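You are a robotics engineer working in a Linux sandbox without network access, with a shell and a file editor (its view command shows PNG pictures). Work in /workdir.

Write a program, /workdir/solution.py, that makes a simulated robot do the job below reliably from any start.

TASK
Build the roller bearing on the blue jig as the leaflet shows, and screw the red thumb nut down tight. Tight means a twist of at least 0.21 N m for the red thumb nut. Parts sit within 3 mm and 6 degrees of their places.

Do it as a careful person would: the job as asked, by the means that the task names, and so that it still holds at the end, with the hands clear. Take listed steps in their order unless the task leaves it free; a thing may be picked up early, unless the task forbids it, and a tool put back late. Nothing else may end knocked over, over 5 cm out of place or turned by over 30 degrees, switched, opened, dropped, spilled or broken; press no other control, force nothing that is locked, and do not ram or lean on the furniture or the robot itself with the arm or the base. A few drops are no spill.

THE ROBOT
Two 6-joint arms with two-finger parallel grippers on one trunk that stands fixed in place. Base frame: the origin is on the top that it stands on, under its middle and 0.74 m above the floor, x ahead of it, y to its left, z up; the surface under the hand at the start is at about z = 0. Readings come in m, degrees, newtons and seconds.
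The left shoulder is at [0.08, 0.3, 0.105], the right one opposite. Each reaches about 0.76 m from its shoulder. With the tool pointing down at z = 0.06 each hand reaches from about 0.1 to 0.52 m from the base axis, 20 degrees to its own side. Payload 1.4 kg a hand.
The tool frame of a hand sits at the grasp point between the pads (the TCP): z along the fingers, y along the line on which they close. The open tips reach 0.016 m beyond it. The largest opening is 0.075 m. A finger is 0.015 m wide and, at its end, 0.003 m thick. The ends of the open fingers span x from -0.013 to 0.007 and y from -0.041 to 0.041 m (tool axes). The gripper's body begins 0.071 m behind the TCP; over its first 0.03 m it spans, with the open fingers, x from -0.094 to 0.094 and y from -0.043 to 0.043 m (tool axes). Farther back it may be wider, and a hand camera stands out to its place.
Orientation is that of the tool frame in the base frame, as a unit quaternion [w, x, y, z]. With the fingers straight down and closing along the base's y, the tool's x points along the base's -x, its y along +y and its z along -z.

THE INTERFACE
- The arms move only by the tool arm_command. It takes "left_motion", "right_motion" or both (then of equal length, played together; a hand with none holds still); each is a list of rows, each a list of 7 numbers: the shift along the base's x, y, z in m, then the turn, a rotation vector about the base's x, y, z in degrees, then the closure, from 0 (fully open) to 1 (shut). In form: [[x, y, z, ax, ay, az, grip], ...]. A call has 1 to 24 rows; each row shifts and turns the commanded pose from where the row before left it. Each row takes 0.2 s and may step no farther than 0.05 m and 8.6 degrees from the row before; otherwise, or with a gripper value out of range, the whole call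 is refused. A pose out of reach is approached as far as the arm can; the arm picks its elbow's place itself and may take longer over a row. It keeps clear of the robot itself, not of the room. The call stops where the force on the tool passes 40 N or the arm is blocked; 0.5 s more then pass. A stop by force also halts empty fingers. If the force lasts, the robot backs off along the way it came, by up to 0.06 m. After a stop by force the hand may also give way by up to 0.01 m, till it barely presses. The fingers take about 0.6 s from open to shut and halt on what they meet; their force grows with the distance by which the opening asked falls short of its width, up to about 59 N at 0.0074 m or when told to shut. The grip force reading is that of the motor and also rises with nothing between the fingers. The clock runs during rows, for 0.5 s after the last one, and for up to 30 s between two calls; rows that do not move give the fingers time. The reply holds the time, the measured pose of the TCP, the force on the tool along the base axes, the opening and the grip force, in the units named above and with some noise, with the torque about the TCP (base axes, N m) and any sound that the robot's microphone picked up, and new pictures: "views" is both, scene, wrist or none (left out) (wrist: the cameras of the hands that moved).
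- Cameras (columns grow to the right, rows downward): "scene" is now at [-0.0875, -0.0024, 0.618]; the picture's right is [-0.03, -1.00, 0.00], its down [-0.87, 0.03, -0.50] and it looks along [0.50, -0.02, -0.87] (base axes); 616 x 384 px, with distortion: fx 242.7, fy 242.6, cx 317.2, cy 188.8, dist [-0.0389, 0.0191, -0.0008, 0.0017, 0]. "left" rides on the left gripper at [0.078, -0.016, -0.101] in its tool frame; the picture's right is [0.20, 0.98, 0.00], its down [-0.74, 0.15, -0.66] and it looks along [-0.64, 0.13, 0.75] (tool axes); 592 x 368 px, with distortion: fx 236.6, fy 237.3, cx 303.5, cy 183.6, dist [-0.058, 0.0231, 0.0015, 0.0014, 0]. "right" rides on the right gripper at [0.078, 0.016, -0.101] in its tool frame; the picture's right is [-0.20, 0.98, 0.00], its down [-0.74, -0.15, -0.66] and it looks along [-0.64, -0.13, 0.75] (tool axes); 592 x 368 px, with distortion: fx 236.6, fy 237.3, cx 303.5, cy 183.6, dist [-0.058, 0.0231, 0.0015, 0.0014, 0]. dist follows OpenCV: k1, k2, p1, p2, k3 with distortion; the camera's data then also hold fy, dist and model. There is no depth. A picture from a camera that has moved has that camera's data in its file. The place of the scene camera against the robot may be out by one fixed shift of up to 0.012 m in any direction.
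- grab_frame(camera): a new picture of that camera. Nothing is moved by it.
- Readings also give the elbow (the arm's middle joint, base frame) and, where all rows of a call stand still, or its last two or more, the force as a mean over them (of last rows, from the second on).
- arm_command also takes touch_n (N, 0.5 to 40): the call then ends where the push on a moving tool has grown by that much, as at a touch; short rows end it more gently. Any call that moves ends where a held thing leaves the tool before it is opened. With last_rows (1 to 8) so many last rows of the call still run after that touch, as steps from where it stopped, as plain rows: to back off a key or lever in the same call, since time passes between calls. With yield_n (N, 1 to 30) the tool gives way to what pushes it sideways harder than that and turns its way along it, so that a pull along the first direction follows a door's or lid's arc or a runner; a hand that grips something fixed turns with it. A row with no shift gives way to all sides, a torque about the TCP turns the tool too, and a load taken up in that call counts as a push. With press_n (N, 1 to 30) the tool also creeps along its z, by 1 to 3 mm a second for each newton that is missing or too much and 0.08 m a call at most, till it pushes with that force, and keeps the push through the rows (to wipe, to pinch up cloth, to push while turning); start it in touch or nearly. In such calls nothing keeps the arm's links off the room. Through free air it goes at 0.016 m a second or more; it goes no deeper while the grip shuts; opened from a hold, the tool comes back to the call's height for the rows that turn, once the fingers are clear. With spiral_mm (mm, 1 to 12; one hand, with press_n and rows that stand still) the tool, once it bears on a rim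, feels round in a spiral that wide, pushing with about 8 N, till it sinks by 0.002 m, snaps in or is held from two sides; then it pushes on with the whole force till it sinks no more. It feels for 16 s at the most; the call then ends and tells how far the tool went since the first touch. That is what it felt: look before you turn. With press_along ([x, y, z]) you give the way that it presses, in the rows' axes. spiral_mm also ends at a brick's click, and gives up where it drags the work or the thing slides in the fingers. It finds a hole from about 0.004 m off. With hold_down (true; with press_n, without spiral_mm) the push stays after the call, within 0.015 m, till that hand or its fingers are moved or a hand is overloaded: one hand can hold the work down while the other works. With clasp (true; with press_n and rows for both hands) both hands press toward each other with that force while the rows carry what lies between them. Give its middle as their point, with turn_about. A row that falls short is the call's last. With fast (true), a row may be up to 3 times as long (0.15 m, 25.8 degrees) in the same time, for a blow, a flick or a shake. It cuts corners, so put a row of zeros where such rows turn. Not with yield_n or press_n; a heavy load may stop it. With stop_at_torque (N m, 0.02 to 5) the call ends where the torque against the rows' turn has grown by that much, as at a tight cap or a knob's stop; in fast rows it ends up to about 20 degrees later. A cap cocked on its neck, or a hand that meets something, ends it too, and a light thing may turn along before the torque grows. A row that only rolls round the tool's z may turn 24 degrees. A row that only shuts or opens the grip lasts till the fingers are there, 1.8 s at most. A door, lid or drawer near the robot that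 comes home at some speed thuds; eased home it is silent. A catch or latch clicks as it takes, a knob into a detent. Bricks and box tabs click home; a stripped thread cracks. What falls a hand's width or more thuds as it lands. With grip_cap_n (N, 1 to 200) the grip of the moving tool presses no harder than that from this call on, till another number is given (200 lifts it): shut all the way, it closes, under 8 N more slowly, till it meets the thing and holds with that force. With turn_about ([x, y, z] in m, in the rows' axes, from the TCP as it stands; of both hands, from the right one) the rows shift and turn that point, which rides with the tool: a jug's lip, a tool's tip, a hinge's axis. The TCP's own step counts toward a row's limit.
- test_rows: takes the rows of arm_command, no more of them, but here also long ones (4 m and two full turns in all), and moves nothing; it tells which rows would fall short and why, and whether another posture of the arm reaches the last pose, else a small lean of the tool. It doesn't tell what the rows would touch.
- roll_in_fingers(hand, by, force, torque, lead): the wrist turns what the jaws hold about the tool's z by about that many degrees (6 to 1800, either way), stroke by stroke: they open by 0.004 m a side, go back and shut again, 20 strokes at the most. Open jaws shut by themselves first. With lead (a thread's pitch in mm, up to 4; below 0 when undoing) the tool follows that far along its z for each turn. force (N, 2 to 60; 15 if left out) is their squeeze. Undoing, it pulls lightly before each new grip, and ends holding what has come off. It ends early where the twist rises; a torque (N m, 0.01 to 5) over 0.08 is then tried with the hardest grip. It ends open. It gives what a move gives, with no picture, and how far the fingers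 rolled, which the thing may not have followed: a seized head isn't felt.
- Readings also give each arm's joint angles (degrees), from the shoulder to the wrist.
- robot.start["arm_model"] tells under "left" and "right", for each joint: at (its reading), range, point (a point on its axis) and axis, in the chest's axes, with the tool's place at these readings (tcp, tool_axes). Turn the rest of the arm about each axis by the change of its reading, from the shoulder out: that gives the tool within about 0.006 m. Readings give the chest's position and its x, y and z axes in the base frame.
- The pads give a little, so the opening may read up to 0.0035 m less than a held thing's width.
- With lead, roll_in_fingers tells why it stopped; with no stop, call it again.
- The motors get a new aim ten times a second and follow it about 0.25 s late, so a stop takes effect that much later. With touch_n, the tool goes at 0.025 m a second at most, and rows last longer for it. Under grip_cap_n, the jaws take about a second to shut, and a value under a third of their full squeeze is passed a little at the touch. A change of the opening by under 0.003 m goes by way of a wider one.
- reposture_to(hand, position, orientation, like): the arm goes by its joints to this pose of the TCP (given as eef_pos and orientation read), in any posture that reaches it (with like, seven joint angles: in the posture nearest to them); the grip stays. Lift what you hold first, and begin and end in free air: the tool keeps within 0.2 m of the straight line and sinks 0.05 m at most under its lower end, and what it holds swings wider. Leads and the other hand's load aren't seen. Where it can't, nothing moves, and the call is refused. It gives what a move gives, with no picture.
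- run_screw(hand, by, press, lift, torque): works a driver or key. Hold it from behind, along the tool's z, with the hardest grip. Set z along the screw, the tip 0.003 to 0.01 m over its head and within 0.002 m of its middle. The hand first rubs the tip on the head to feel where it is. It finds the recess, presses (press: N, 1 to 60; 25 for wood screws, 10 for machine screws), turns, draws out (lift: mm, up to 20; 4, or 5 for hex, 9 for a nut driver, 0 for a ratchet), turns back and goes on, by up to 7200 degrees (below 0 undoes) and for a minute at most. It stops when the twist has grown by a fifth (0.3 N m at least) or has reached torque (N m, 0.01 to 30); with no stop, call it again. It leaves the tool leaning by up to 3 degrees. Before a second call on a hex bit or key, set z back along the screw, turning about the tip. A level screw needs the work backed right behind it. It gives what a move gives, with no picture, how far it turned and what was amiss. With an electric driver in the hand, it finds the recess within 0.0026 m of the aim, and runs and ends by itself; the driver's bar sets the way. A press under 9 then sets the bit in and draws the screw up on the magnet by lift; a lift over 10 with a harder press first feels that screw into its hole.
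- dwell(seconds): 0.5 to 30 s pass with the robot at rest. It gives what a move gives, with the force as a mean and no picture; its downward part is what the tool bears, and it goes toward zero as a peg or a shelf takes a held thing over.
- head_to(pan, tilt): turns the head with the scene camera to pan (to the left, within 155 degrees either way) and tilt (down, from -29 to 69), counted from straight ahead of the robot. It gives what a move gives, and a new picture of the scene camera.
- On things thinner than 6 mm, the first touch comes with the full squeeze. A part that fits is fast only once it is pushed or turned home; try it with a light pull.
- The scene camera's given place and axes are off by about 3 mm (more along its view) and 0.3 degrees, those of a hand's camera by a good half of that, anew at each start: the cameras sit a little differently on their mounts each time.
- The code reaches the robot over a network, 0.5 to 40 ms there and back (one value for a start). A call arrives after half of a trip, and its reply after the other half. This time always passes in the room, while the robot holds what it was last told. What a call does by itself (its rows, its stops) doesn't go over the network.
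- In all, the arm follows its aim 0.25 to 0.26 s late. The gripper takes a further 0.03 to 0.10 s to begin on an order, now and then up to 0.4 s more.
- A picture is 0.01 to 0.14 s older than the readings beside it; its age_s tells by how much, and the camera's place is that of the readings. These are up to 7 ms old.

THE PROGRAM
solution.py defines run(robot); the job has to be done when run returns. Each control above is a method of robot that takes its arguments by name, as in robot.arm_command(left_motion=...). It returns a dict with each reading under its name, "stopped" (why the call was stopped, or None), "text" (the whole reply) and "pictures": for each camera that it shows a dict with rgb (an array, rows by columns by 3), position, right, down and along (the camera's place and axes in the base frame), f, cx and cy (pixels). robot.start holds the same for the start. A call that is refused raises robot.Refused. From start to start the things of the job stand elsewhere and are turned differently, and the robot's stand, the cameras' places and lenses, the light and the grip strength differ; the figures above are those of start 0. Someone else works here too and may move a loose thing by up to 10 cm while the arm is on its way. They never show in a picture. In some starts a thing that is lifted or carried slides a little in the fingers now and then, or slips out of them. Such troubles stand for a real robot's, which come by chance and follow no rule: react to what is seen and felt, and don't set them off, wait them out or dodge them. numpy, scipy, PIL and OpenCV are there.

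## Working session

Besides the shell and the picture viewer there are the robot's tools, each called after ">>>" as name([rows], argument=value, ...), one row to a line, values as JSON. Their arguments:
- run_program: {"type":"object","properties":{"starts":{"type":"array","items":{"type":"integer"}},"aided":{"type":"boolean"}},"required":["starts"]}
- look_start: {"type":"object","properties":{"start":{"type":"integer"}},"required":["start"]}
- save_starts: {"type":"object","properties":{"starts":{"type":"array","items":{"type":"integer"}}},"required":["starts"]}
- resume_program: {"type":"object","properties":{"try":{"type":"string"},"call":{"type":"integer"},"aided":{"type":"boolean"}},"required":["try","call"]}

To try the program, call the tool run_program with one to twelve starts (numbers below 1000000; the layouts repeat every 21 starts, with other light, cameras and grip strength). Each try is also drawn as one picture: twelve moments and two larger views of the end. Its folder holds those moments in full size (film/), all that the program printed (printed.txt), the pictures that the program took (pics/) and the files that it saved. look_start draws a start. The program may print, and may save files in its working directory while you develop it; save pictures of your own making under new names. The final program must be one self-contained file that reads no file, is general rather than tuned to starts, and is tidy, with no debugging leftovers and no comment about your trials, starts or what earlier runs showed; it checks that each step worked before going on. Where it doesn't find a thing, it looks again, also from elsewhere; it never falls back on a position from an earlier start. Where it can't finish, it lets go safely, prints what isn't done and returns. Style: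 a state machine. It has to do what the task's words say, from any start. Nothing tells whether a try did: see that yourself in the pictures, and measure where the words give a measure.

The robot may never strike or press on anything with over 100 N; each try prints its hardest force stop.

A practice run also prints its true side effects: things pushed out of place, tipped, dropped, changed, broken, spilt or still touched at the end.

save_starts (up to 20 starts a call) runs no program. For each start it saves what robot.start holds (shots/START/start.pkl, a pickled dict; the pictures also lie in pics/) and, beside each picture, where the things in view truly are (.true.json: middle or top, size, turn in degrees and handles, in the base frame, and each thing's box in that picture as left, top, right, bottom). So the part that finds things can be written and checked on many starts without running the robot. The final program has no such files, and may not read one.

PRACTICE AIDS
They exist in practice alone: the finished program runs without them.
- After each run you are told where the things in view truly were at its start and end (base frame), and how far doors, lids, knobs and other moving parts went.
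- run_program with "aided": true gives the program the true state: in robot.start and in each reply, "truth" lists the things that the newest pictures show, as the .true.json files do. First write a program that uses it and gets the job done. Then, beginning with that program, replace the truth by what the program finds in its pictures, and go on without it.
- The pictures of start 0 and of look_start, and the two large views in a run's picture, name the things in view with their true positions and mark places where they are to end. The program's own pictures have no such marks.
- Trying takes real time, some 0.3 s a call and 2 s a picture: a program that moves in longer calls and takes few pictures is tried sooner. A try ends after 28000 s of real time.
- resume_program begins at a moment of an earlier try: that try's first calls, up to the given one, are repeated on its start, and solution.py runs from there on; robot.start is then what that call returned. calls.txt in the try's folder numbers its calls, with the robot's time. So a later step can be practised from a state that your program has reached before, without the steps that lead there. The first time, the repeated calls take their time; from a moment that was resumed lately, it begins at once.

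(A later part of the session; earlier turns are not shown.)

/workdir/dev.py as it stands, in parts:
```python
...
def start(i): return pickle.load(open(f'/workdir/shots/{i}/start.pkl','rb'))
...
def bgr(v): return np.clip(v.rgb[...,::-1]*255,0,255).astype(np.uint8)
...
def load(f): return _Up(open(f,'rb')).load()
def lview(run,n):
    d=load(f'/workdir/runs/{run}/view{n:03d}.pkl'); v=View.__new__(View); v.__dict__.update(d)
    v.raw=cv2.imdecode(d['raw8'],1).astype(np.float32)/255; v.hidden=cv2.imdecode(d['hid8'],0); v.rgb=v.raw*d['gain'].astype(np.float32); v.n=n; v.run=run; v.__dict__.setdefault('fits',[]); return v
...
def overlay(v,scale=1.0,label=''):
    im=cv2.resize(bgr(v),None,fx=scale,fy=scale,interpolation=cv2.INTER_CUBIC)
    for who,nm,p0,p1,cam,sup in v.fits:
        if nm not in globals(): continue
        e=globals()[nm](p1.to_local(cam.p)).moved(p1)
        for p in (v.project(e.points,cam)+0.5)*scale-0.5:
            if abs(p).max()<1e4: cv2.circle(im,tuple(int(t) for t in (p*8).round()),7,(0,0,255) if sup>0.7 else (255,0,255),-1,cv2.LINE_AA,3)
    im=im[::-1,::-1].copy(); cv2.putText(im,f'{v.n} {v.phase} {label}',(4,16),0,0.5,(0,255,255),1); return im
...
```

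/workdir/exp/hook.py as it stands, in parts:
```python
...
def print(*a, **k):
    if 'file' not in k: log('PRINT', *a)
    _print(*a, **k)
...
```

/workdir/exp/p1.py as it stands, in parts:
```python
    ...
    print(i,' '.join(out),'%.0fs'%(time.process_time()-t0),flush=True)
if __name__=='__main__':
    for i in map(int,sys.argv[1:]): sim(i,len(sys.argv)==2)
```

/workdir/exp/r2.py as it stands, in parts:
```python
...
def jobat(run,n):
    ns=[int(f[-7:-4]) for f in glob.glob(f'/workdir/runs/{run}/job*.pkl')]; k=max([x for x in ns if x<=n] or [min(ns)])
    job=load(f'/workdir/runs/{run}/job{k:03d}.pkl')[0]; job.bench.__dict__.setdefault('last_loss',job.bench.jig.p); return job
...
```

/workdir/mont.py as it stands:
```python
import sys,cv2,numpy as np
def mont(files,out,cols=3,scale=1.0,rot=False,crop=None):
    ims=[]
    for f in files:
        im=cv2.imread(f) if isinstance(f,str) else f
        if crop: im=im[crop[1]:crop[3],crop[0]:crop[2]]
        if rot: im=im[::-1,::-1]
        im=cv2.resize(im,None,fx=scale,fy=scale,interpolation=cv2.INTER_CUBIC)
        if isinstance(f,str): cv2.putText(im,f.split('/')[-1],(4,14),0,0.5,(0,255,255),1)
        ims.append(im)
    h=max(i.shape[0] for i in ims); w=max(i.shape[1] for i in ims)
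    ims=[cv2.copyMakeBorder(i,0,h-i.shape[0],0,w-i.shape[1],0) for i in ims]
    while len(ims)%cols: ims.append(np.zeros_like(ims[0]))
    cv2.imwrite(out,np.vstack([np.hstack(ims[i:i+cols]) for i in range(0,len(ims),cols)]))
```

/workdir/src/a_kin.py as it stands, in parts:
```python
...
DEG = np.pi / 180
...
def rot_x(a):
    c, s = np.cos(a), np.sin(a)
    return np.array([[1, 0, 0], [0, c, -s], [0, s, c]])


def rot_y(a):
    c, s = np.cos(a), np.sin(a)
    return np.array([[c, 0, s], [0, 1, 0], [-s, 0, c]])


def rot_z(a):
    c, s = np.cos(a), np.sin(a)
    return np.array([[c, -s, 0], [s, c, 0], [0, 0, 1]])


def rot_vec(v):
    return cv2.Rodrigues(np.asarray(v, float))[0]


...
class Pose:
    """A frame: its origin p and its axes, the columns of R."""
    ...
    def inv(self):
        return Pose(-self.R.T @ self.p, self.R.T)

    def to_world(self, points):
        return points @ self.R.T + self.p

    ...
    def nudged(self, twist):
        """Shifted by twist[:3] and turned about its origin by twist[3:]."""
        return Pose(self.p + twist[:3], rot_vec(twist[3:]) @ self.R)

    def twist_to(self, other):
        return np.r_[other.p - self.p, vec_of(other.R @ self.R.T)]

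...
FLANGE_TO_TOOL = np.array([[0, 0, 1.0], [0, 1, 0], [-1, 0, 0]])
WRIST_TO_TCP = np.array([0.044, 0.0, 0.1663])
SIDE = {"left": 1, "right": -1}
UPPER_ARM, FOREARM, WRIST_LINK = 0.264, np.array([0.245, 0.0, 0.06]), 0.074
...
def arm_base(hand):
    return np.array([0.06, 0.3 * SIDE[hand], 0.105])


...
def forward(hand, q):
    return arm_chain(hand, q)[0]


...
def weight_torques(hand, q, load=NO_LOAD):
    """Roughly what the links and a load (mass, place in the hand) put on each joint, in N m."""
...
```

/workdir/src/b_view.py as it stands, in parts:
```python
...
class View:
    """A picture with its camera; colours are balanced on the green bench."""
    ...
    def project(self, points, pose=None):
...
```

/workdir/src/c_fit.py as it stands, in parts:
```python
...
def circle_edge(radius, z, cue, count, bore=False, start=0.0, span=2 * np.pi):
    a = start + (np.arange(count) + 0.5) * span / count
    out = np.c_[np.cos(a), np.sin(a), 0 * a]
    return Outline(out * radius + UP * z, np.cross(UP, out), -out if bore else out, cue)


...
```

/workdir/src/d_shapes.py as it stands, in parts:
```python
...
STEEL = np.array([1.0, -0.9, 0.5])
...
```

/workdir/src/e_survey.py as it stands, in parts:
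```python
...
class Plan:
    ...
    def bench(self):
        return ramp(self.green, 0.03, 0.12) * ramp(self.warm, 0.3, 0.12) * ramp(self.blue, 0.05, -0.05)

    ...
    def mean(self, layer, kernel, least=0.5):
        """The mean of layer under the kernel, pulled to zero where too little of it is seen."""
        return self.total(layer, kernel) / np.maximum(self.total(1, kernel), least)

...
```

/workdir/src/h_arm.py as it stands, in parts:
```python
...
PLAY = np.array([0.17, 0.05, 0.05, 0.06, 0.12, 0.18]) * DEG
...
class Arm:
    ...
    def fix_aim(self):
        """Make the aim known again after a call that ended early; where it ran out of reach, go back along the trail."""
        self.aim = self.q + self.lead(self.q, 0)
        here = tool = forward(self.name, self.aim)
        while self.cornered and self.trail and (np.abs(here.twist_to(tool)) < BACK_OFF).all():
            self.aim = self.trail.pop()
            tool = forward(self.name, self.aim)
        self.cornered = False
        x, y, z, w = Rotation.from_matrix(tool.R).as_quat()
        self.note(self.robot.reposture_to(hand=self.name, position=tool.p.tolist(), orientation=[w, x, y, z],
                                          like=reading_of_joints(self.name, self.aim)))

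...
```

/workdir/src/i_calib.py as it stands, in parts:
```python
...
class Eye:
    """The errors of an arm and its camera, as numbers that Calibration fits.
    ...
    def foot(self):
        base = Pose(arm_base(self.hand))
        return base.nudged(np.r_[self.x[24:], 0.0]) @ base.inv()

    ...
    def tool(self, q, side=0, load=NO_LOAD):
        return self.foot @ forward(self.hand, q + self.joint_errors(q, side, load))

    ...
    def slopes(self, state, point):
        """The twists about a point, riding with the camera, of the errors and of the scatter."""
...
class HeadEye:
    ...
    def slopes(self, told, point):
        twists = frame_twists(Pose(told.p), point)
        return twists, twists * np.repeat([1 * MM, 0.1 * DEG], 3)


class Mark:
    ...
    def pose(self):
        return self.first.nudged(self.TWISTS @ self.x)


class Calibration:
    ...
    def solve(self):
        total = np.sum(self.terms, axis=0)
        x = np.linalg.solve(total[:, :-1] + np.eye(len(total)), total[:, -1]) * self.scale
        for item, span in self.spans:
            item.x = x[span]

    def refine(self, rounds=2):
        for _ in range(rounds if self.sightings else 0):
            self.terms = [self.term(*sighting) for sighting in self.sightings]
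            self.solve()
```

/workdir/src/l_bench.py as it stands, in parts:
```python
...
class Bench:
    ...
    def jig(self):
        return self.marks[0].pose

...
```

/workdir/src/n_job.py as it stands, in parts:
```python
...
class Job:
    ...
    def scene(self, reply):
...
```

```bash
cd /workdir && cat > exp/q4.py <<'E'
from dev import *
for run in sorted(glob.glob('runs/03[024]_*')):
    f=sorted(glob.glob(run+'/job*.pkl'))
    if not f: continue
    job=load(f[-1])[0]
    for h in job.hands: print(run[5:],h.name,(h.eye.x[:6]/DEG).round(1),'sum',round(h.eye.x[1:4].sum()/DEG,1),(h.eye.x[24:27]*1e3).round(1),(h.eye.x[27:]/DEG).round(2),sum(s[0] is h.eye for s in job.bench.calibration.sightings))
    print('   head',(job.bench.head.x[:3]*1e3).round(1),(job.bench.head.x[3:]/DEG).round(2),job.bench.jig.p.round(4))
E
python3 exp/q4.py; cat > exp/q5.py <<'E'
from dev import *
ims=[overlay(lview('034_start112',n),1.0) for n in range(8,14)]
mont(ims,'v/a.png',3)
E
python3 exp/q5.py
```

```text
030_start107 left [0. 0. 0. 0. 0. 0.] sum 0.0 [0. 0. 0.] [] 0
030_start107 right [ 0.8 -0.9  0.7 -2.8 -1.4 -1.2] sum -3.0 [ 3.  -2.2 -1.6] [] 142
   head [7.  0.9 2.9] [0.01 0.63 0.1 ] [ 0.3308 -0.1795  0.    ]
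030_start108 left [-0.9 -0.6  1.   0.   2.5  0.1] sum 0.4 [-1.8 -2.1 -1. ] [] 130
030_start108 right [ 0.2 -0.4 -0.7  0.5 -1.  -1.6] sum -0.5 [ 1.2  1.6 -1.6] [] 37
   head [-4.  -2.  -4.5] [-0.05 -0.05  0.28] [0.3188 0.0698 0.    ]
032_start126 left [-0.2  0.4  0.2 -1.9 -0.1  1.8] sum -1.2 [-1.7  0.4  2.5] [ 0.24 -0.99] 105
032_start126 right [-0.4 -0.3  0.  -0.   0.4  1.4] sum -0.3 [ 1.4 -0.4 -0.8] [-0.3  -0.59] 51
   head [ 7.4  1.1 -8.2] [-0.    0.32 -0.38] [0.2735 0.0702 0.    ]
032_start129 left [-0.6 -0.2  0.3  0.2  2.1  0.3] sum 0.3 [-0.6 -1.8 -0. ] [ 0.24 -0.57] 100
032_start129 right [ 0.3  0.4 -0.   0.6 -0.7 -1.7] sum 1.0 [ 0.7  1.6 -0.8] [ 0.02 -0.57] 31
   head [-0.   4.1 -3.2] [ 0.05  0.34 -0.25] [0.3187 0.0701 0.    ]
034_start110 left [1.  0.4 0.4 2.4 0.9 3.4] sum 3.3 [ 3.  -4.4 -2.2] [ 0.03 -1.32] 151
034_start110 right [ 1.7  0.3  0.1 -1.4 -3.3 -0.1] sum -1.0 [-3.   4.3  0. ] [ 0.22 -1.16] 22
   head [-1.1  0.2 -6.9] [ 0.04 -0.07  0.6 ] [0.3159 0.1247 0.    ]
034_start111 left [-0.5  0.5  0.2 -1.1  0.8  0.9] sum -0.4 [ 0.3 -2.4  0.7] [ 0.2  -1.23] 139
034_start111 right [ 0.4  0.3  0.2 -0.5 -2.4 -1.7] sum -0.0 [-0.1  2.5 -0.5] [ 0.39 -0.91] 21
   head [-3.1 -1.4 -0.3] [ 0.08 -0.34 -0.17] [0.3238 0.1174 0.    ]
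034_start112 left [ 2.4  0.5  0.5  7.6  1.9 -0.9] sum 8.6 [ 6.5 -2.8 -5.9] [ 0.82 -0.8 ] 158
034_start112 right [ 2.8 -0.3  0.6 -3.5 -0.8 -1.7] sum -3.2 [-5.7  2.9  2.4] [-0.08 -0.62] 39
   head [-15.9  -1.7  -4. ] [-0.16  0.09  2.05] [0.3082 0.133  0.    ]
034_start115 left [-1.3  0.3  0.3 -3.4 -0.4 -1.9] sum -2.8 [-3.5  2.6  2.3] [ 0.17 -0.84] 165
034_start115 right [-2.2  0.3  0.5  1.6  3.2 -2.8] sum 2.4 [ 3.5 -2.9  0.1] [-0.27 -0.81] 11
   head [-0.5  6.2 -3.3] [ 0.04  0.22 -1.31] [0.328  0.2146 0.    ]
```

View /workdir/v/a.png

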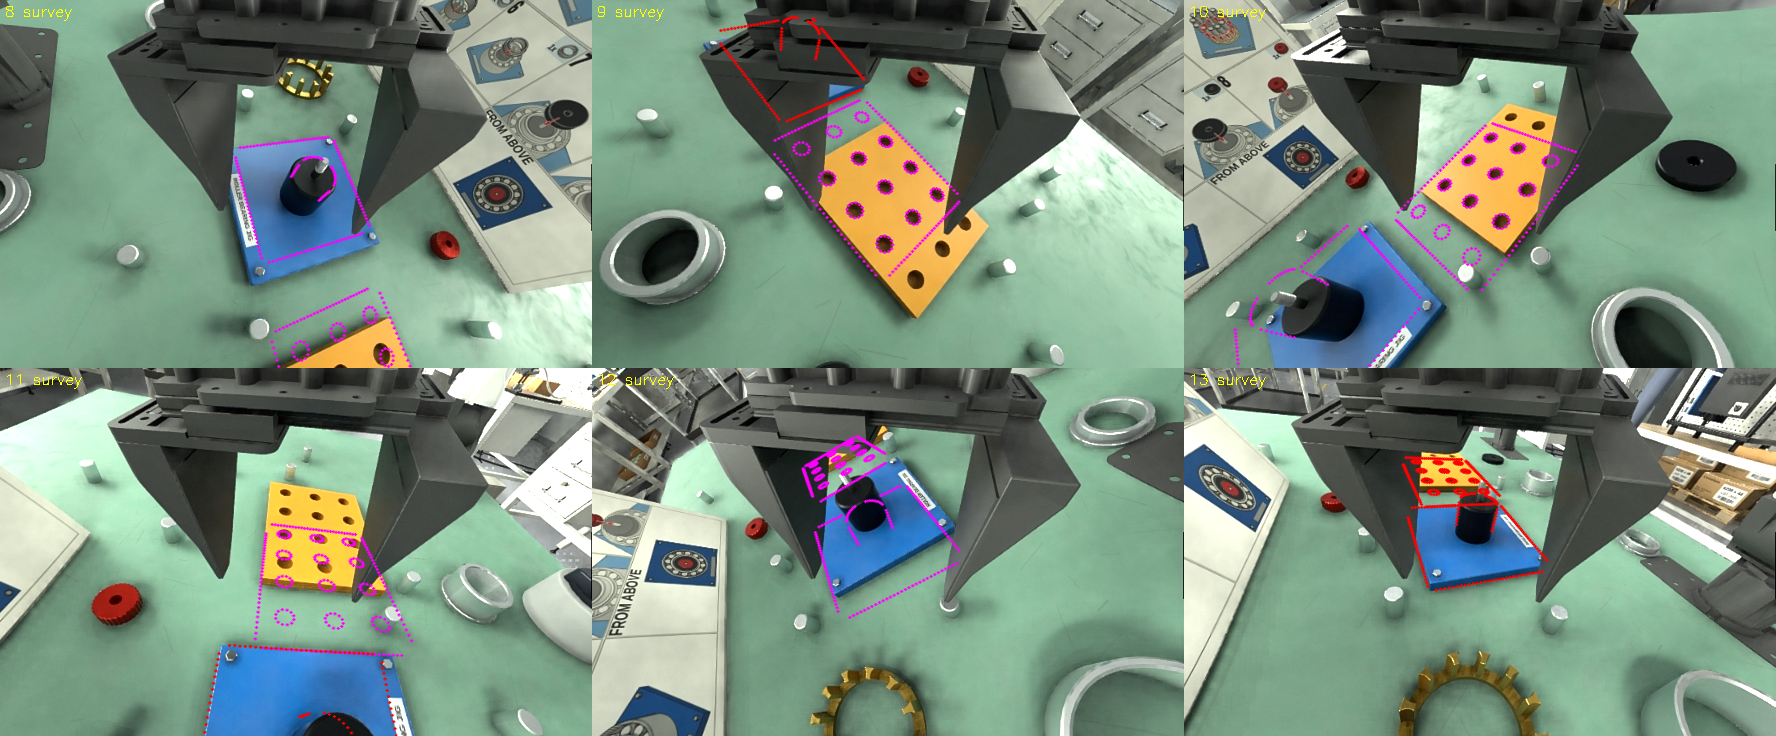

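```bash
cd /workdir && cat > exp/q6.py <<'E'
from dev import *
for run in ['runs/034_start112','runs/034_start115','runs/034_start110']:
    job=load(sorted(glob.glob(run+'/job*.pkl'))[-1])[0]; c=job.bench.calibration
    for k in range(3):
        for h in job.hands: print(run[5:],h.name,(h.eye.x[:6]/DEG).round(1),(h.eye.x[24:27]*1e3).round(1),(h.eye.x[27:]/DEG).round(2),'sag',(h.eye.x[12:18]/DEG).round(2),'mount',(h.eye.x[18:21]*1e3).round(1),(h.eye.x[21:24]/DEG).round(2))
        print('   head',(job.bench.head.x[:3]*1e3).round(1),(job.bench.head.x[3:]/DEG).round(2),job.bench.jig.p.round(4),round(job.bench.jig.yaw/DEG,2))
        t=time.time(); c.refine(3); print(time.time()-t)
for i in (0,1,2):
    m=start(i)['arm_model']; print(m['left'][0] if isinstance(m['left'],list) else str(m['left'])[:300])
E
python3 exp/q6.py
```

```text
034_start112 left [ 2.4  0.5  0.5  7.6  1.9 -0.9] [ 6.5 -2.8 -5.9] [ 0.82 -0.8 ] sag [ 0.    0.02 -0.23  0.77 -2.88  0.67] mount [-0.3  0.   1.8] [-0.16 -0.2   0.2 ]
034_start112 right [ 2.8 -0.3  0.6 -3.5 -0.8 -1.7] [-5.7  2.9  2.4] [-0.08 -0.62] sag [ 0.    0.04 -0.03  0.34  0.42 -0.01] mount [-0.1  0.2 -0.2] [ 0.    0.16 -0.06]
   head [-15.9  -1.7  -4. ] [-0.16  0.09  2.05] [0.3082 0.133  0.    ] 2.68
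3.092890739440918
034_start112 left [ 2.5  0.5  0.6  7.6  1.9 -0.7] [ 6.1 -2.8 -5.7] [ 0.82 -0.81] sag [ 0.    0.02 -0.24  0.69 -3.04  0.86] mount [-0.5 -0.1  1.8] [-0.16 -0.26 -0.01]
034_start112 right [ 2.9 -0.3  0.6 -3.6 -0.8 -1.7] [-5.3  2.9  2.4] [-0.09 -0.62] sag [ 0.    0.04 -0.02  0.33  0.41 -0.02] mount [-0.1  0.2 -0.2] [ 0.01  0.16 -0.05]
   head [-16.   -1.6  -4. ] [-0.18  0.09  2.09] [0.308  0.1333 0.    ] 2.76
3.430427312850952
034_start112 left [ 2.5  0.5  0.6  7.6  1.9 -0.7] [ 6.1 -2.8 -5.7] [ 0.82 -0.81] sag [ 0.    0.02 -0.24  0.69 -3.04  0.86] mount [-0.5 -0.1  1.8] [-0.16 -0.26 -0.01]
034_start112 right [ 2.9 -0.3  0.6 -3.6 -0.8 -1.7] [-5.3  2.9  2.4] [-0.09 -0.62] sag [ 0.    0.04 -0.02  0.33  0.41 -0.02] mount [-0.1  0.2 -0.2] [ 0.01  0.16 -0.05]
   head [-16.   -1.6  -4. ] [-0.18  0.09  2.09] [0.308  0.1333 0.    ] 2.76
3.7721781730651855
034_start115 left [-1.3  0.3  0.3 -3.4 -0.4 -1.9] [-3.5  2.6  2.3] [ 0.17 -0.84] sag [ 0.    0.03 -0.03  0.32  0.64  0.18] mount [-0.1  0.1 -0.3] [-0.18  0.03 -0.04]
034_start115 right [-2.2  0.3  0.5  1.6  3.2 -2.8] [ 3.5 -2.9  0.1] [-0.27 -0.81] sag [ 0.    0.02  0.02  0.31 -0.05  0.14] mount [-0.5 -0.2  0. ] [0.16 0.07 0.08]
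   head [-0.5  6.2 -3.3] [ 0.04  0.22 -1.31] [0.328  0.2146 0.    ] -1.43
3.231769561767578
034_start115 left [-1.3  0.3  0.3 -3.4 -0.4 -1.9] [-3.4  2.7  2.3] [ 0.17 -0.84] sag [ 0.    0.03 -0.03  0.32  0.64  0.18] mount [-0.1  0.  -0.3] [-0.18  0.03 -0.05]
034_start115 right [-2.2  0.4  0.4  1.6  3.2 -2.8] [ 3.5 -2.9  0.1] [-0.26 -0.81] sag [ 0.    0.02  0.03  0.29 -0.06  0.15] mount [-0.5 -0.2  0. ] [0.16 0.08 0.09]
   head [-0.5  6.2 -3.3] [ 0.04  0.22 -1.3 ] [0.3281 0.2147 0.    ] -1.42
3.275012493133545
034_start115 left [-1.3  0.3  0.3 -3.4 -0.4 -1.9] [-3.4  2.7  2.3] [ 0.17 -0.84] sag [ 0.    0.03 -0.03  0.32  0.64  0.18] mount [-0.1  0.  -0.3] [-0.18  0.03 -0.05]
034_start115 right [-2.2  0.4  0.4  1.6  3.2 -2.8] [ 3.5 -2.9  0.1] [-0.26 -0.81] sag [ 0.    0.02  0.03  0.29 -0.06  0.15] mount [-0.5 -0.2  0. ] [0.16 0.08 0.09]
   head [-0.5  6.2 -3.3] [ 0.04  0.22 -1.3 ] [0.3281 0.2147 0.    ] -1.42
3.0860533714294434
034_start110 left [1.  0.4 0.4 2.4 0.9 3.4] [ 3.  -4.4 -2.2] [ 0.03 -1.32] sag [ 0.    0.04 -0.06  0.57  0.47  0.23] mount [ 0.2 -0.   0. ] [-0.02  0.12  0.07]
034_start110 right [ 1.7  0.3  0.1 -1.4 -3.3 -0.1] [-3.   4.3  0. ] [ 0.22 -1.16] sag [0.   0.03 0.03 0.33 0.4  0.16] mount [-0.3  0.2 -0.1] [ 0.11  0.3  -0.14]
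   head [-1.1  0.2 -6.9] [ 0.04 -0.07  0.6 ] [0.3159 0.1247 0.    ] 0.85
3.242980718612671
034_start110 left [1.  0.4 0.4 2.4 0.9 3.4] [ 3.  -4.4 -2.2] [ 0.03 -1.32] sag [ 0.    0.04 -0.06  0.57  0.45  0.22] mount [ 0.2 -0.   0.1] [-0.02  0.12  0.08]
034_start110 right [ 1.7  0.3  0.1 -1.4 -3.3 -0.1] [-2.9  4.4  0.1] [ 0.21 -1.14] sag [0.   0.04 0.04 0.33 0.37 0.17] mount [-0.3  0.2 -0.1] [ 0.11  0.3  -0.13]
   head [-1.1  0.2 -6.9] [ 0.04 -0.07  0.61] [0.3159 0.1248 0.    ] 0.86
2.8553881645202637
034_start110 left [1.  0.4 0.4 2.4 0.9 3.4] [ 3.  -4.4 -2.2] [ 0.03 -1.32] sag [ 0.    0.04 -0.06  0.57  0.45  0.22] mount [ 0.2 -0.   0.1] [-0.02  0.12  0.08]
034_start110 right [ 1.7  0.3  0.1 -1.4 -3.3 -0.1] [-2.9  4.4  0.1] [ 0.21 -1.14] sag [0.   0.04 0.04 0.33 0.37 0.17] mount [-0.3  0.2 -0.1] [ 0.11  0.3  -0.13]
   head [-1.1  0.2 -6.9] [ 0.04 -0.07  0.61] [0.3159 0.1248 0.    ] 0.86
3.1400699615478516
{'at': [0.61, 25.04, 0.0, 76.86, 78.59, 89.4, 0.91], 'range': [[-148.0, 173.0], [-88.0, 118.0], [0.0, 0.0], [2.0, 175.0], [-88.0, 88.0], [2.0, 178.0], [-118.0, 118.0]], 'point': [[0.06, 0.3, -0.0409], [0.08, 0.2998, 0.0], [0.08, 0.2998, 0.0], [0.1917, 0.2986, 0.2392], [0.4438, 0.2959, 0.2474], [0.48
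{'at': [0.63, 25.06, 0.0, 76.95, 78.74, 89.29, 0.81], 'range': [[-148.0, 173.0], [-88.0, 118.0], [0.0, 0.0], [2.0, 175.0], [-88.0, 88.0], [2.0, 178.0], [-118.0, 118.0]], 'point': [[0.06, 0.3, -0.0409], [0.08, 0.2998, 0.0], [0.08, 0.2998, 0.0], [0.1918, 0.2985, 0.2392], [0.4439, 0.2958, 0.2469], [0.4
{'at': [0.65, 25.04, 0.0, 76.39, 79.13, 89.12, 0.86], 'range': [[-148.0, 173.0], [-88.0, 118.0], [0.0, 0.0], [2.0, 175.0], [-88.0, 88.0], [2.0, 178.0], [-118.0, 118.0]], 'point': [[0.06, 0.3, -0.0409], [0.08, 0.2997, 0.0], [0.08, 0.2997, 0.0], [0.1917, 0.2985, 0.2392], [0.4438, 0.2956, 0.2495], [0.4
```

```bash
cd /workdir && cat > exp/q7.py <<'E'
from dev import *
def chi(c):
    out=[]
    for eye,state,mark,seen,doubt in c.sightings:
        camera=eye.camera(state); miss=(camera@seen).twist_to(mark.pose); sc=eye.slopes(state,camera.to_world(seen.p))[1]; turn=np.kron(np.eye(2),camera.R)
        out.append(miss@np.linalg.solve(turn@doubt@turn.T+sc@sc.T,miss))
    return np.median(out),np.mean(np.minimum(out,50))
for run in ['runs/034_start112','runs/034_start115','runs/034_start110','runs/034_start111','runs/032_start126','runs/032_start129']:
    job=load(sorted(glob.glob(run+'/job*.pkl'))[-1])[0]; c=job.bench.calibration
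    print(run,'before',chi(c),job.bench.jig.p.round(4))
    for item,span in c.spans[:2]:
        s=c.scale[span]; s[24:27]=[0.015,0.015,0.008]; s[3:6]=3*DEG
    c.refine(4)
    for h in job.hands:
        e=h.eye; q0=np.array([0,25,-13,78.5,0,0])*DEG; d=forward(h.name,q0+e.x[:6]).p-forward(h.name,q0).p
        print('  ',h.name,(e.x[:6]/DEG).round(1),'foot',(e.x[24:27]*1e3).round(1),(e.x[27:]/DEG).round(2),'tcp shift',(d*1e3).round(1),'total',((e.tool(q0).p-forward(h.name,q0).p)*1e3).round(1),'sag',(e.x[12:18]/DEG).round(2))
    print('   head',(job.bench.head.x[:3]*1e3).round(1),(job.bench.head.x[3:]/DEG).round(2),job.bench.jig.p.round(4),round(job.bench.jig.yaw/DEG,2),chi(c))
E
python3 exp/q7.py
```

```text
runs/034_start112 before (np.float64(17.111692295148117), np.float64(20.583485472526682)) [0.3082 0.133  0.    ]
   left [-0.3  0.4  0.5  7.7  1.9 -0.5] foot [32.4 -2.2 -6.7] [ 0.76 -0.85] tcp shift [-33.7   3.4   4.8] total [3.9 1.  5.3] sag [ 0.    0.03 -0.25  0.66 -2.98  0.98]
   right [ 0.1 -0.2  0.7 -3.7 -0.8 -1.7] foot [-8.   4.9  3.1] [-0.12 -0.62] tcp shift [12.9 -3.2 -3.7] total [5.3 1.7 1.4] sag [ 0.    0.04 -0.01  0.34  0.41 -0.01]
   head [-5.  -0.6 -4.5] [0.15 0.02 0.09] [0.326  0.1224 0.    ] -0.03 (np.float64(15.0321775250963), np.float64(19.757370577132807))
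runs/034_start115 before (np.float64(7.063413372449515), np.float64(9.224501463604353)) [0.328  0.2146 0.    ]
   left [ 0.   0.3  0.3 -3.4 -0.4 -1.9] foot [-9.5 -0.4  2.5] [ 0.19 -0.83] tcp shift [13.2 -2.4 -5.3] total [ 4.4 -2.8  1.2] sag [ 0.    0.03 -0.03  0.32  0.63  0.18]
   right [-0.8  0.4  0.3  1.7  3.2 -2.8] foot [11.4 -6.  -0.1] [-0.22 -0.83] tcp shift [-8.2  2.4 -1.8] total [ 2.7 -3.6  1.5] sag [ 0.    0.02  0.02  0.29 -0.03  0.17]
   head [-0.2  1.4 -3.2] [-0.04  0.21 -0.15] [0.3239 0.2178 0.    ] -0.14 (np.float64(6.704286079724218), np.float64(9.227298225588417))
runs/034_start110 before (np.float64(6.213648168316144), np.float64(9.487831825901607)) [0.3159 0.1247 0.    ]
   left [-0.   0.4  0.4  2.5  0.9  3.4] foot [ 9.2 -6.1 -2.5] [ 0.01 -1.32] tcp shift [-11.9   5.   -1.4] total [-1.2 -1.1  2.6] sag [ 0.    0.05 -0.07  0.56  0.44  0.22]
   right [ 0.6  0.3 -0.1 -1.3 -3.3 -0.1] foot [-7.5  3.1 -0.3] [ 0.18 -1.12] tcp shift [ 6. -6. -2.] total [-2.5 -3.   1.5] sag [0.   0.04 0.05 0.31 0.37 0.15]
   head [-0.2  0.7 -6.9] [ 0.07 -0.07 -0.34] [0.3189 0.1186 0.    ] -0.16 (np.float64(6.041291750832528), np.float64(9.389789352210023))
runs/034_start111 before (np.float64(5.112893411216172), np.float64(7.256030050175704)) [0.3238 0.1174 0.    ]
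   left [-0.6  0.5  0.2 -1.2  0.8  0.9] foot [ 2.5 -1.5  0.7] [ 0.21 -1.23] tcp shift [ 4.  -0.4 -4.5] total [ 7.  -2.   1.5] sag [ 0.    0.05 -0.01  0.5   1.18  0.28]
   right [ 0.3  0.2  0.1 -0.4 -2.4 -1.8] foot [ 1.8  3.7 -1.3] [ 0.38 -0.89] tcp shift [ 1.  -6.4 -1.5] total [ 3.8 -2.7 -0.2] sag [ 0.    0.07 -0.03  0.58  0.05  0.3 ]
   head [-1.1 -0.4 -0.3] [ 0.08 -0.35 -0.2 ] [0.3259 0.1182 0.    ] -0.3 (np.float64(5.199528815541628), np.float64(7.216697139528654))
runs/032_start126 before (np.float64(7.3858658756805635), np.float64(10.295293819864288)) [0.2735 0.0702 0.    ]
   left [ 0.3  0.5  0.3 -2.  -0.1  1.8] foot [-10.    0.1   3. ] [ 0.25 -0.98] tcp shift [ 7.3  3.1 -5. ] total [-3.1  3.2  2.4] sag [ 0.    0.02  0.03  0.37  0.81 -0.1 ]
   right [ 0.2 -0.3  0.1  0.   0.4  1.4] foot [-0.7 -0.6 -1. ] [-0.31 -0.6 ] tcp shift [-0.5  3.5  1.4] total [-0.8  3.   2.2] sag [ 0.    0.04 -0.01  0.33  0.96 -0.07]
   head [ 2.6  0.1 -8. ] [-0.04  0.34  0.12] [0.2676 0.0721 0.    ] 0.31 (np.float64(7.111586135581187), np.float64(10.26245344002605))
runs/032_start129 before (np.float64(5.9919228344011595), np.float64(10.050789710904757)) [0.3187 0.0701 0.    ]
   left [-0.4 -0.2  0.3  0.2  2.1  0.3] foot [-1.5 -4.5 -0.1] [ 0.24 -0.58] tcp shift [-2.1  4.1  0. ] total [-2.5 -0.5  2.3] sag [ 0.    0.04 -0.04  0.44  0.7  -0.24]
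   right [ 0.5  0.4 -0.1  0.8 -0.7 -1.8] foot [ 2.  -1.  -1.4] [ 0.02 -0.57] tcp shift [-2.9 -0.8 -1.1] total [ 0.4 -1.8  0.8] sag [ 0.    0.02 -0.05  0.55  0.55  0.3 ]
   head [ 0.2  1.2 -3.2] [ 0.03  0.34 -0.06] [0.3187 0.0683 0.    ] 0.18 (np.float64(6.0019961003149636), np.float64(10.011217053427437))
```

```bash
cd /workdir && ls runs/034_start112/pics | head -12; cat > exp/q8.py <<'E'
from dev import *
ims=[]
for run in ('034_start112','034_start111'):
    fs=sorted(glob.glob(f'runs/{run}/pics/*scene.png'))
    for f in fs[2:4]:
        d=json.load(open(f[:-4]+'.json')); d['rgb']=cv2.imread(f)[...,::-1]
        if 'position' not in d: print(d.keys())
        v=View(d); im=cv2.resize(bgr(v),None,fx=1.5,fy=1.5,interpolation=cv2.INTER_CUBIC)
        for h in SIDE:
            P=np.array([(-0.04,-0.103,0),(0.04,-0.103,0),(0.04,0.103,0),(-0.04,0.103,0)])+arm_base(h)*[1,1,0]
            cv2.polylines(im,[(v.project(P)*1.5).round().astype(np.int32)],True,(0,0,255),1,cv2.LINE_AA)
        P=circle_edge(0.062,0,STEEL,24).points; cv2.polylines(im,[(v.project(P)*1.5).round().astype(np.int32)],True,(0,0,255),1,cv2.LINE_AA)
        cv2.putText(im,run,(4,16),0,0.5,(0,255,255),1); ims.append(im)
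mont(ims,'v/a.png',2)
E
python3 exp/q8.py
```

```text
000_left.json
000_left.png
000_right.json
000_right.png
000_scene.json
000_scene.png
007_scene.json
007_scene.png
008_scene.json
008_scene.png
009_scene.json
009_scene.png
```

View /workdir/v/a.png

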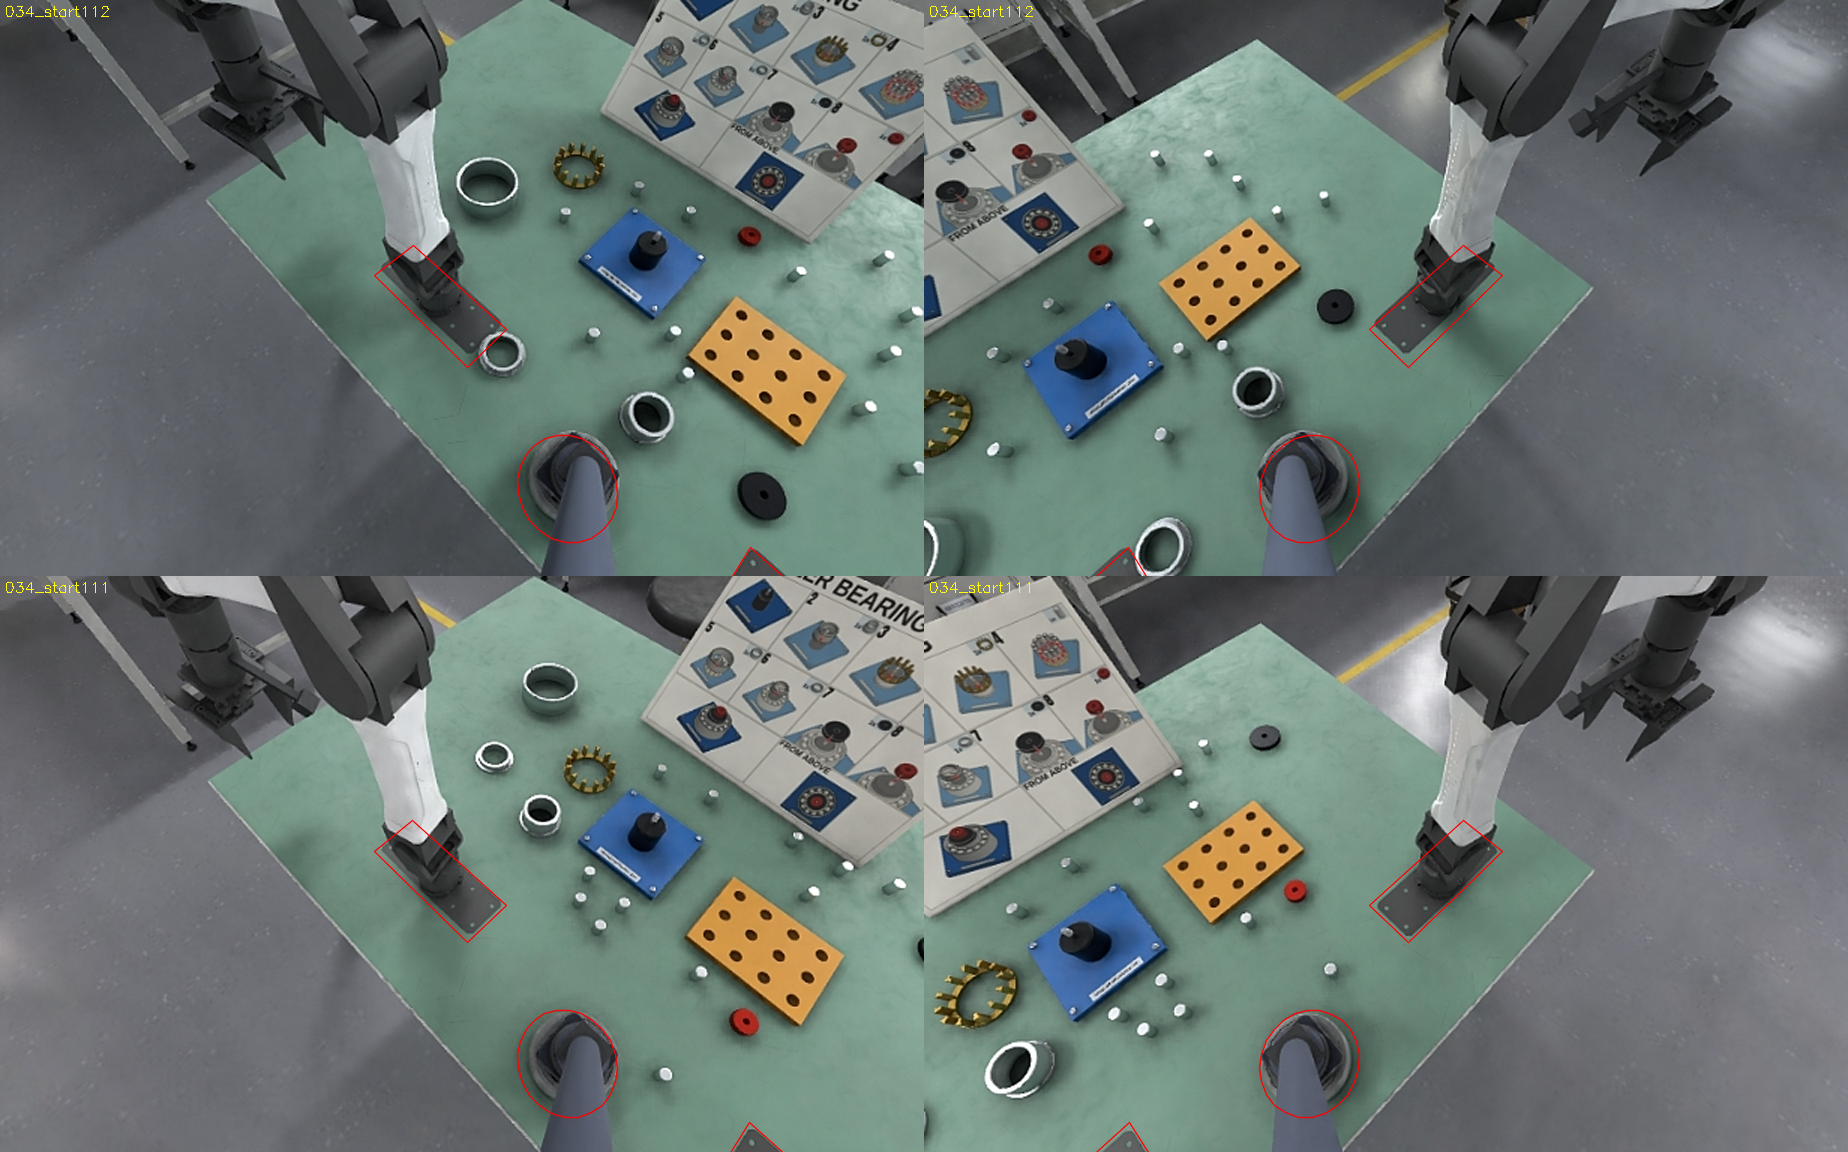

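```bash
cd /workdir && cat > exp/q9.py <<'E'
from dev import *
def chain(hand,q,sh):
    # sh: extra shifts [foot, link1, link2(upper), link3(fore), link4, link5, tool] each 3
    R=rot_z(q[0]); p=arm_base(hand)+sh[0]+R@(np.array([0.02,0,0])+sh[1])
    R=R@rot_y(q[1]); p=p+R@(np.array([0,0,UPPER_ARM])+sh[2])
    R=R@rot_y(q[2]); p=p+R@(FOREARM+sh[3])
    R=R@rot_y(q[3]); p=p+R@(np.array([WRIST_LINK,0,0])+sh[4])
    R=R@rot_z(q[4]); p=p+R@sh[5]
    R=R@rot_x(q[5])@FLANGE_TO_TOOL
    return Pose(p+R@(WRIST_TO_TCP+sh[6]),R)
def solve(run,hname,free,skip=0,verbose=True):
    job=load(sorted(glob.glob(f'runs/{run}/job*.pkl'))[-1])[0]; c=job.bench.calibration
    hand=[h for h in job.hands if h.name==hname][0]; eye=hand.eye
    S=[s for s in c.sightings if s[0] is eye][skip:]; S=S[::max(1,len(S)//70)]
    marks=job.bench.marks; T={id(s):weight_torques(hname,s[1][0],s[1][2]) for s in S}
    W=[]
    for s in S:
        cam=eye.camera(s[1]); sc=eye.slopes(s[1],cam.to_world(s[3].p))[1]; turn=np.kron(np.eye(2),cam.R)
        W.append(np.linalg.cholesky(np.linalg.inv(turn@s[4]@turn.T+sc@sc.T)).T)
    D=Eye.DOUBT.copy(); D[:6]=np.array([2,2,2,4,4,4])*DEG; D[24:27]=1e-6
    sd=np.r_[D,np.array([[0.03 if k in free else 1e-6]*3 for k in range(7)]).ravel(),[0.005,0.005,0.005],[0.02,0.02,0.1]]
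    true=Pose(np.round(marks[0].pose.p/0.05-[0.4,0.4,0])*0.05+[0.02,0.02,0])
    def res(u,full=False):
        x=u*sd; sh=x[29:50].reshape(7,3); r=[]
        mount=Pose(x[18:21],rot_vec(x[21:24]))@eye.first_mount; base=Pose(arm_base(hname)); foot=base.nudged(np.r_[0,0,0,x[27:29],0])@base.inv()
        jig=true.nudged(np.r_[x[50:52]*0.1,0,0,0,x[52]*0.1]); M=[jig,(jig@marks[0].pose.inv()@marks[-1].pose).nudged(np.r_[x[53:55],0,0,0,x[55]])]
        for s,w in zip(S,W):
            q,side,ld=s[1]; e=x[:6]-(PLAY+x[6:12])*side+x[12:18]*T[id(s)]
            cam=foot@chain(hname,q+e,sh)@mount; m=w@(cam@s[3]).twist_to(M[marks.index(s[2])]); r.append(m)
        r=np.array(r); n=(r**2).sum(1)
        if full: return n
        return np.r_[(r/np.sqrt(np.sqrt(1+n/25))[:,None]).ravel(),u]
    u0=np.zeros(len(sd)); u0[:6]=eye.x[:6]/sd[:6]
    o=least_squares(res,u0,max_nfev=12); x=o.x*sd; n=res(o.x,True)
    print(run,hname,free,'cost %.0f'%(2*o.cost),'med %.1f'%np.median(n),len(S),'zero',(x[:6]/DEG).round(1),'sh',[(k,(x[29+3*k:32+3*k]*1e3).round(0).tolist()) for k in free],'tilt',(x[27:29]/DEG).round(1),'sag',(x[12:18]/DEG).round(1),flush=True)
if __name__=='__main__':
    run,h=sys.argv[1:3]
    for free in ([],[0],[1],[4],[6],[0,1,4,6]): solve(run,h,free,skip=int(sys.argv[3]))
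E
(python3 exp/q9.py 034_start112 left 30 > /tmp/o1 2>&1 &) ; python3 exp/q9.py 034_start115 left 0; sleep 5; cat /tmp/o1
```

```text
034_start115 left [] cost 1373 med 8.9 83 zero [ 0.1 -0.3  0.3 -2.9 -0.4 -2. ] sh [] tilt [ 0.2 -0.8] sag [ 0.   0.1 -0.1  0.3  0.8  0.2]
034_start115 left [0] cost 691 med 7.4 83 zero [ 0.2  0.4  0.4 -3.4 -0.4 -1.9] sh [(0, [-14.0, 1.0, 3.0])] tilt [ 0.2 -0.8] sag [-0.   0.  -0.1  0.4  0.7  0. ]
034_start115 left [1] cost 1340 med 8.8 83 zero [ 0.1  0.4 -0.1 -3.2 -0.4 -1.9] sh [(1, [-2.0, -0.0, 2.0])] tilt [ 0.3 -0.8] sag [-0.   0.  -0.   0.3  0.8  0.1]
034_start115 left [4] cost 1338 med 9.3 83 zero [ 0.1  0.4  0.2 -3.3 -0.4 -1.9] sh [(4, [-2.0, -0.0, -2.0])] tilt [ 0.2 -0.7] sag [ 0.   0.  -0.1  0.2  0.8  0.2]
034_start115 left [6] cost 1362 med 9.3 83 zero [ 0.1 -0.2  0.5 -3.2 -0.4 -2. ] sh [(6, [-0.0, 0.0, -2.0])] tilt [ 0.3 -0.8] sag [ 0.   0.1 -0.1  0.2  0.7  0.1]
034_start115 left [0, 1, 4, 6] cost 682 med 7.1 83 zero [ 0.2  0.6  0.3 -3.4 -0.4 -2. ] sh [(0, [-14.0, 1.0, 1.0]), (1, [1.0, -0.0, 1.0]), (4, [-2.0, 0.0, -2.0]), (6, [-0.0, 0.0, 0.0])] tilt [ 0.2 -0.8] sag [-0.   0.  -0.1  0.3  0.7  0. ]
034_start112 left [] cost 4638 med 22.3 128 zero [ 0.1  1.7  0.8  6.6  1.9 -0.5] sh [] tilt [ 0.7 -0.9] sag [-0.  -0.  -0.2  0.3 -3.2  0.3]
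034_start112 left [0] cost 2039 med 17.9 128 zero [-0.3  0.4  0.9  7.9  2.  -0.7] sh [(0, [26.0, -5.0, -8.0])] tilt [ 0.8 -0.8] sag [ 0.   0.  -0.3  0.2 -3.3  0.5]
034_start112 left [1] cost 4480 med 23.1 128 zero [ 0.1  0.2  1.2  8.   2.  -0.6] sh [(1, [4.0, 0.0, -8.0])] tilt [ 0.7 -0.9] sag [-0.   0.  -0.3  0.4 -3.4  0.5]
```

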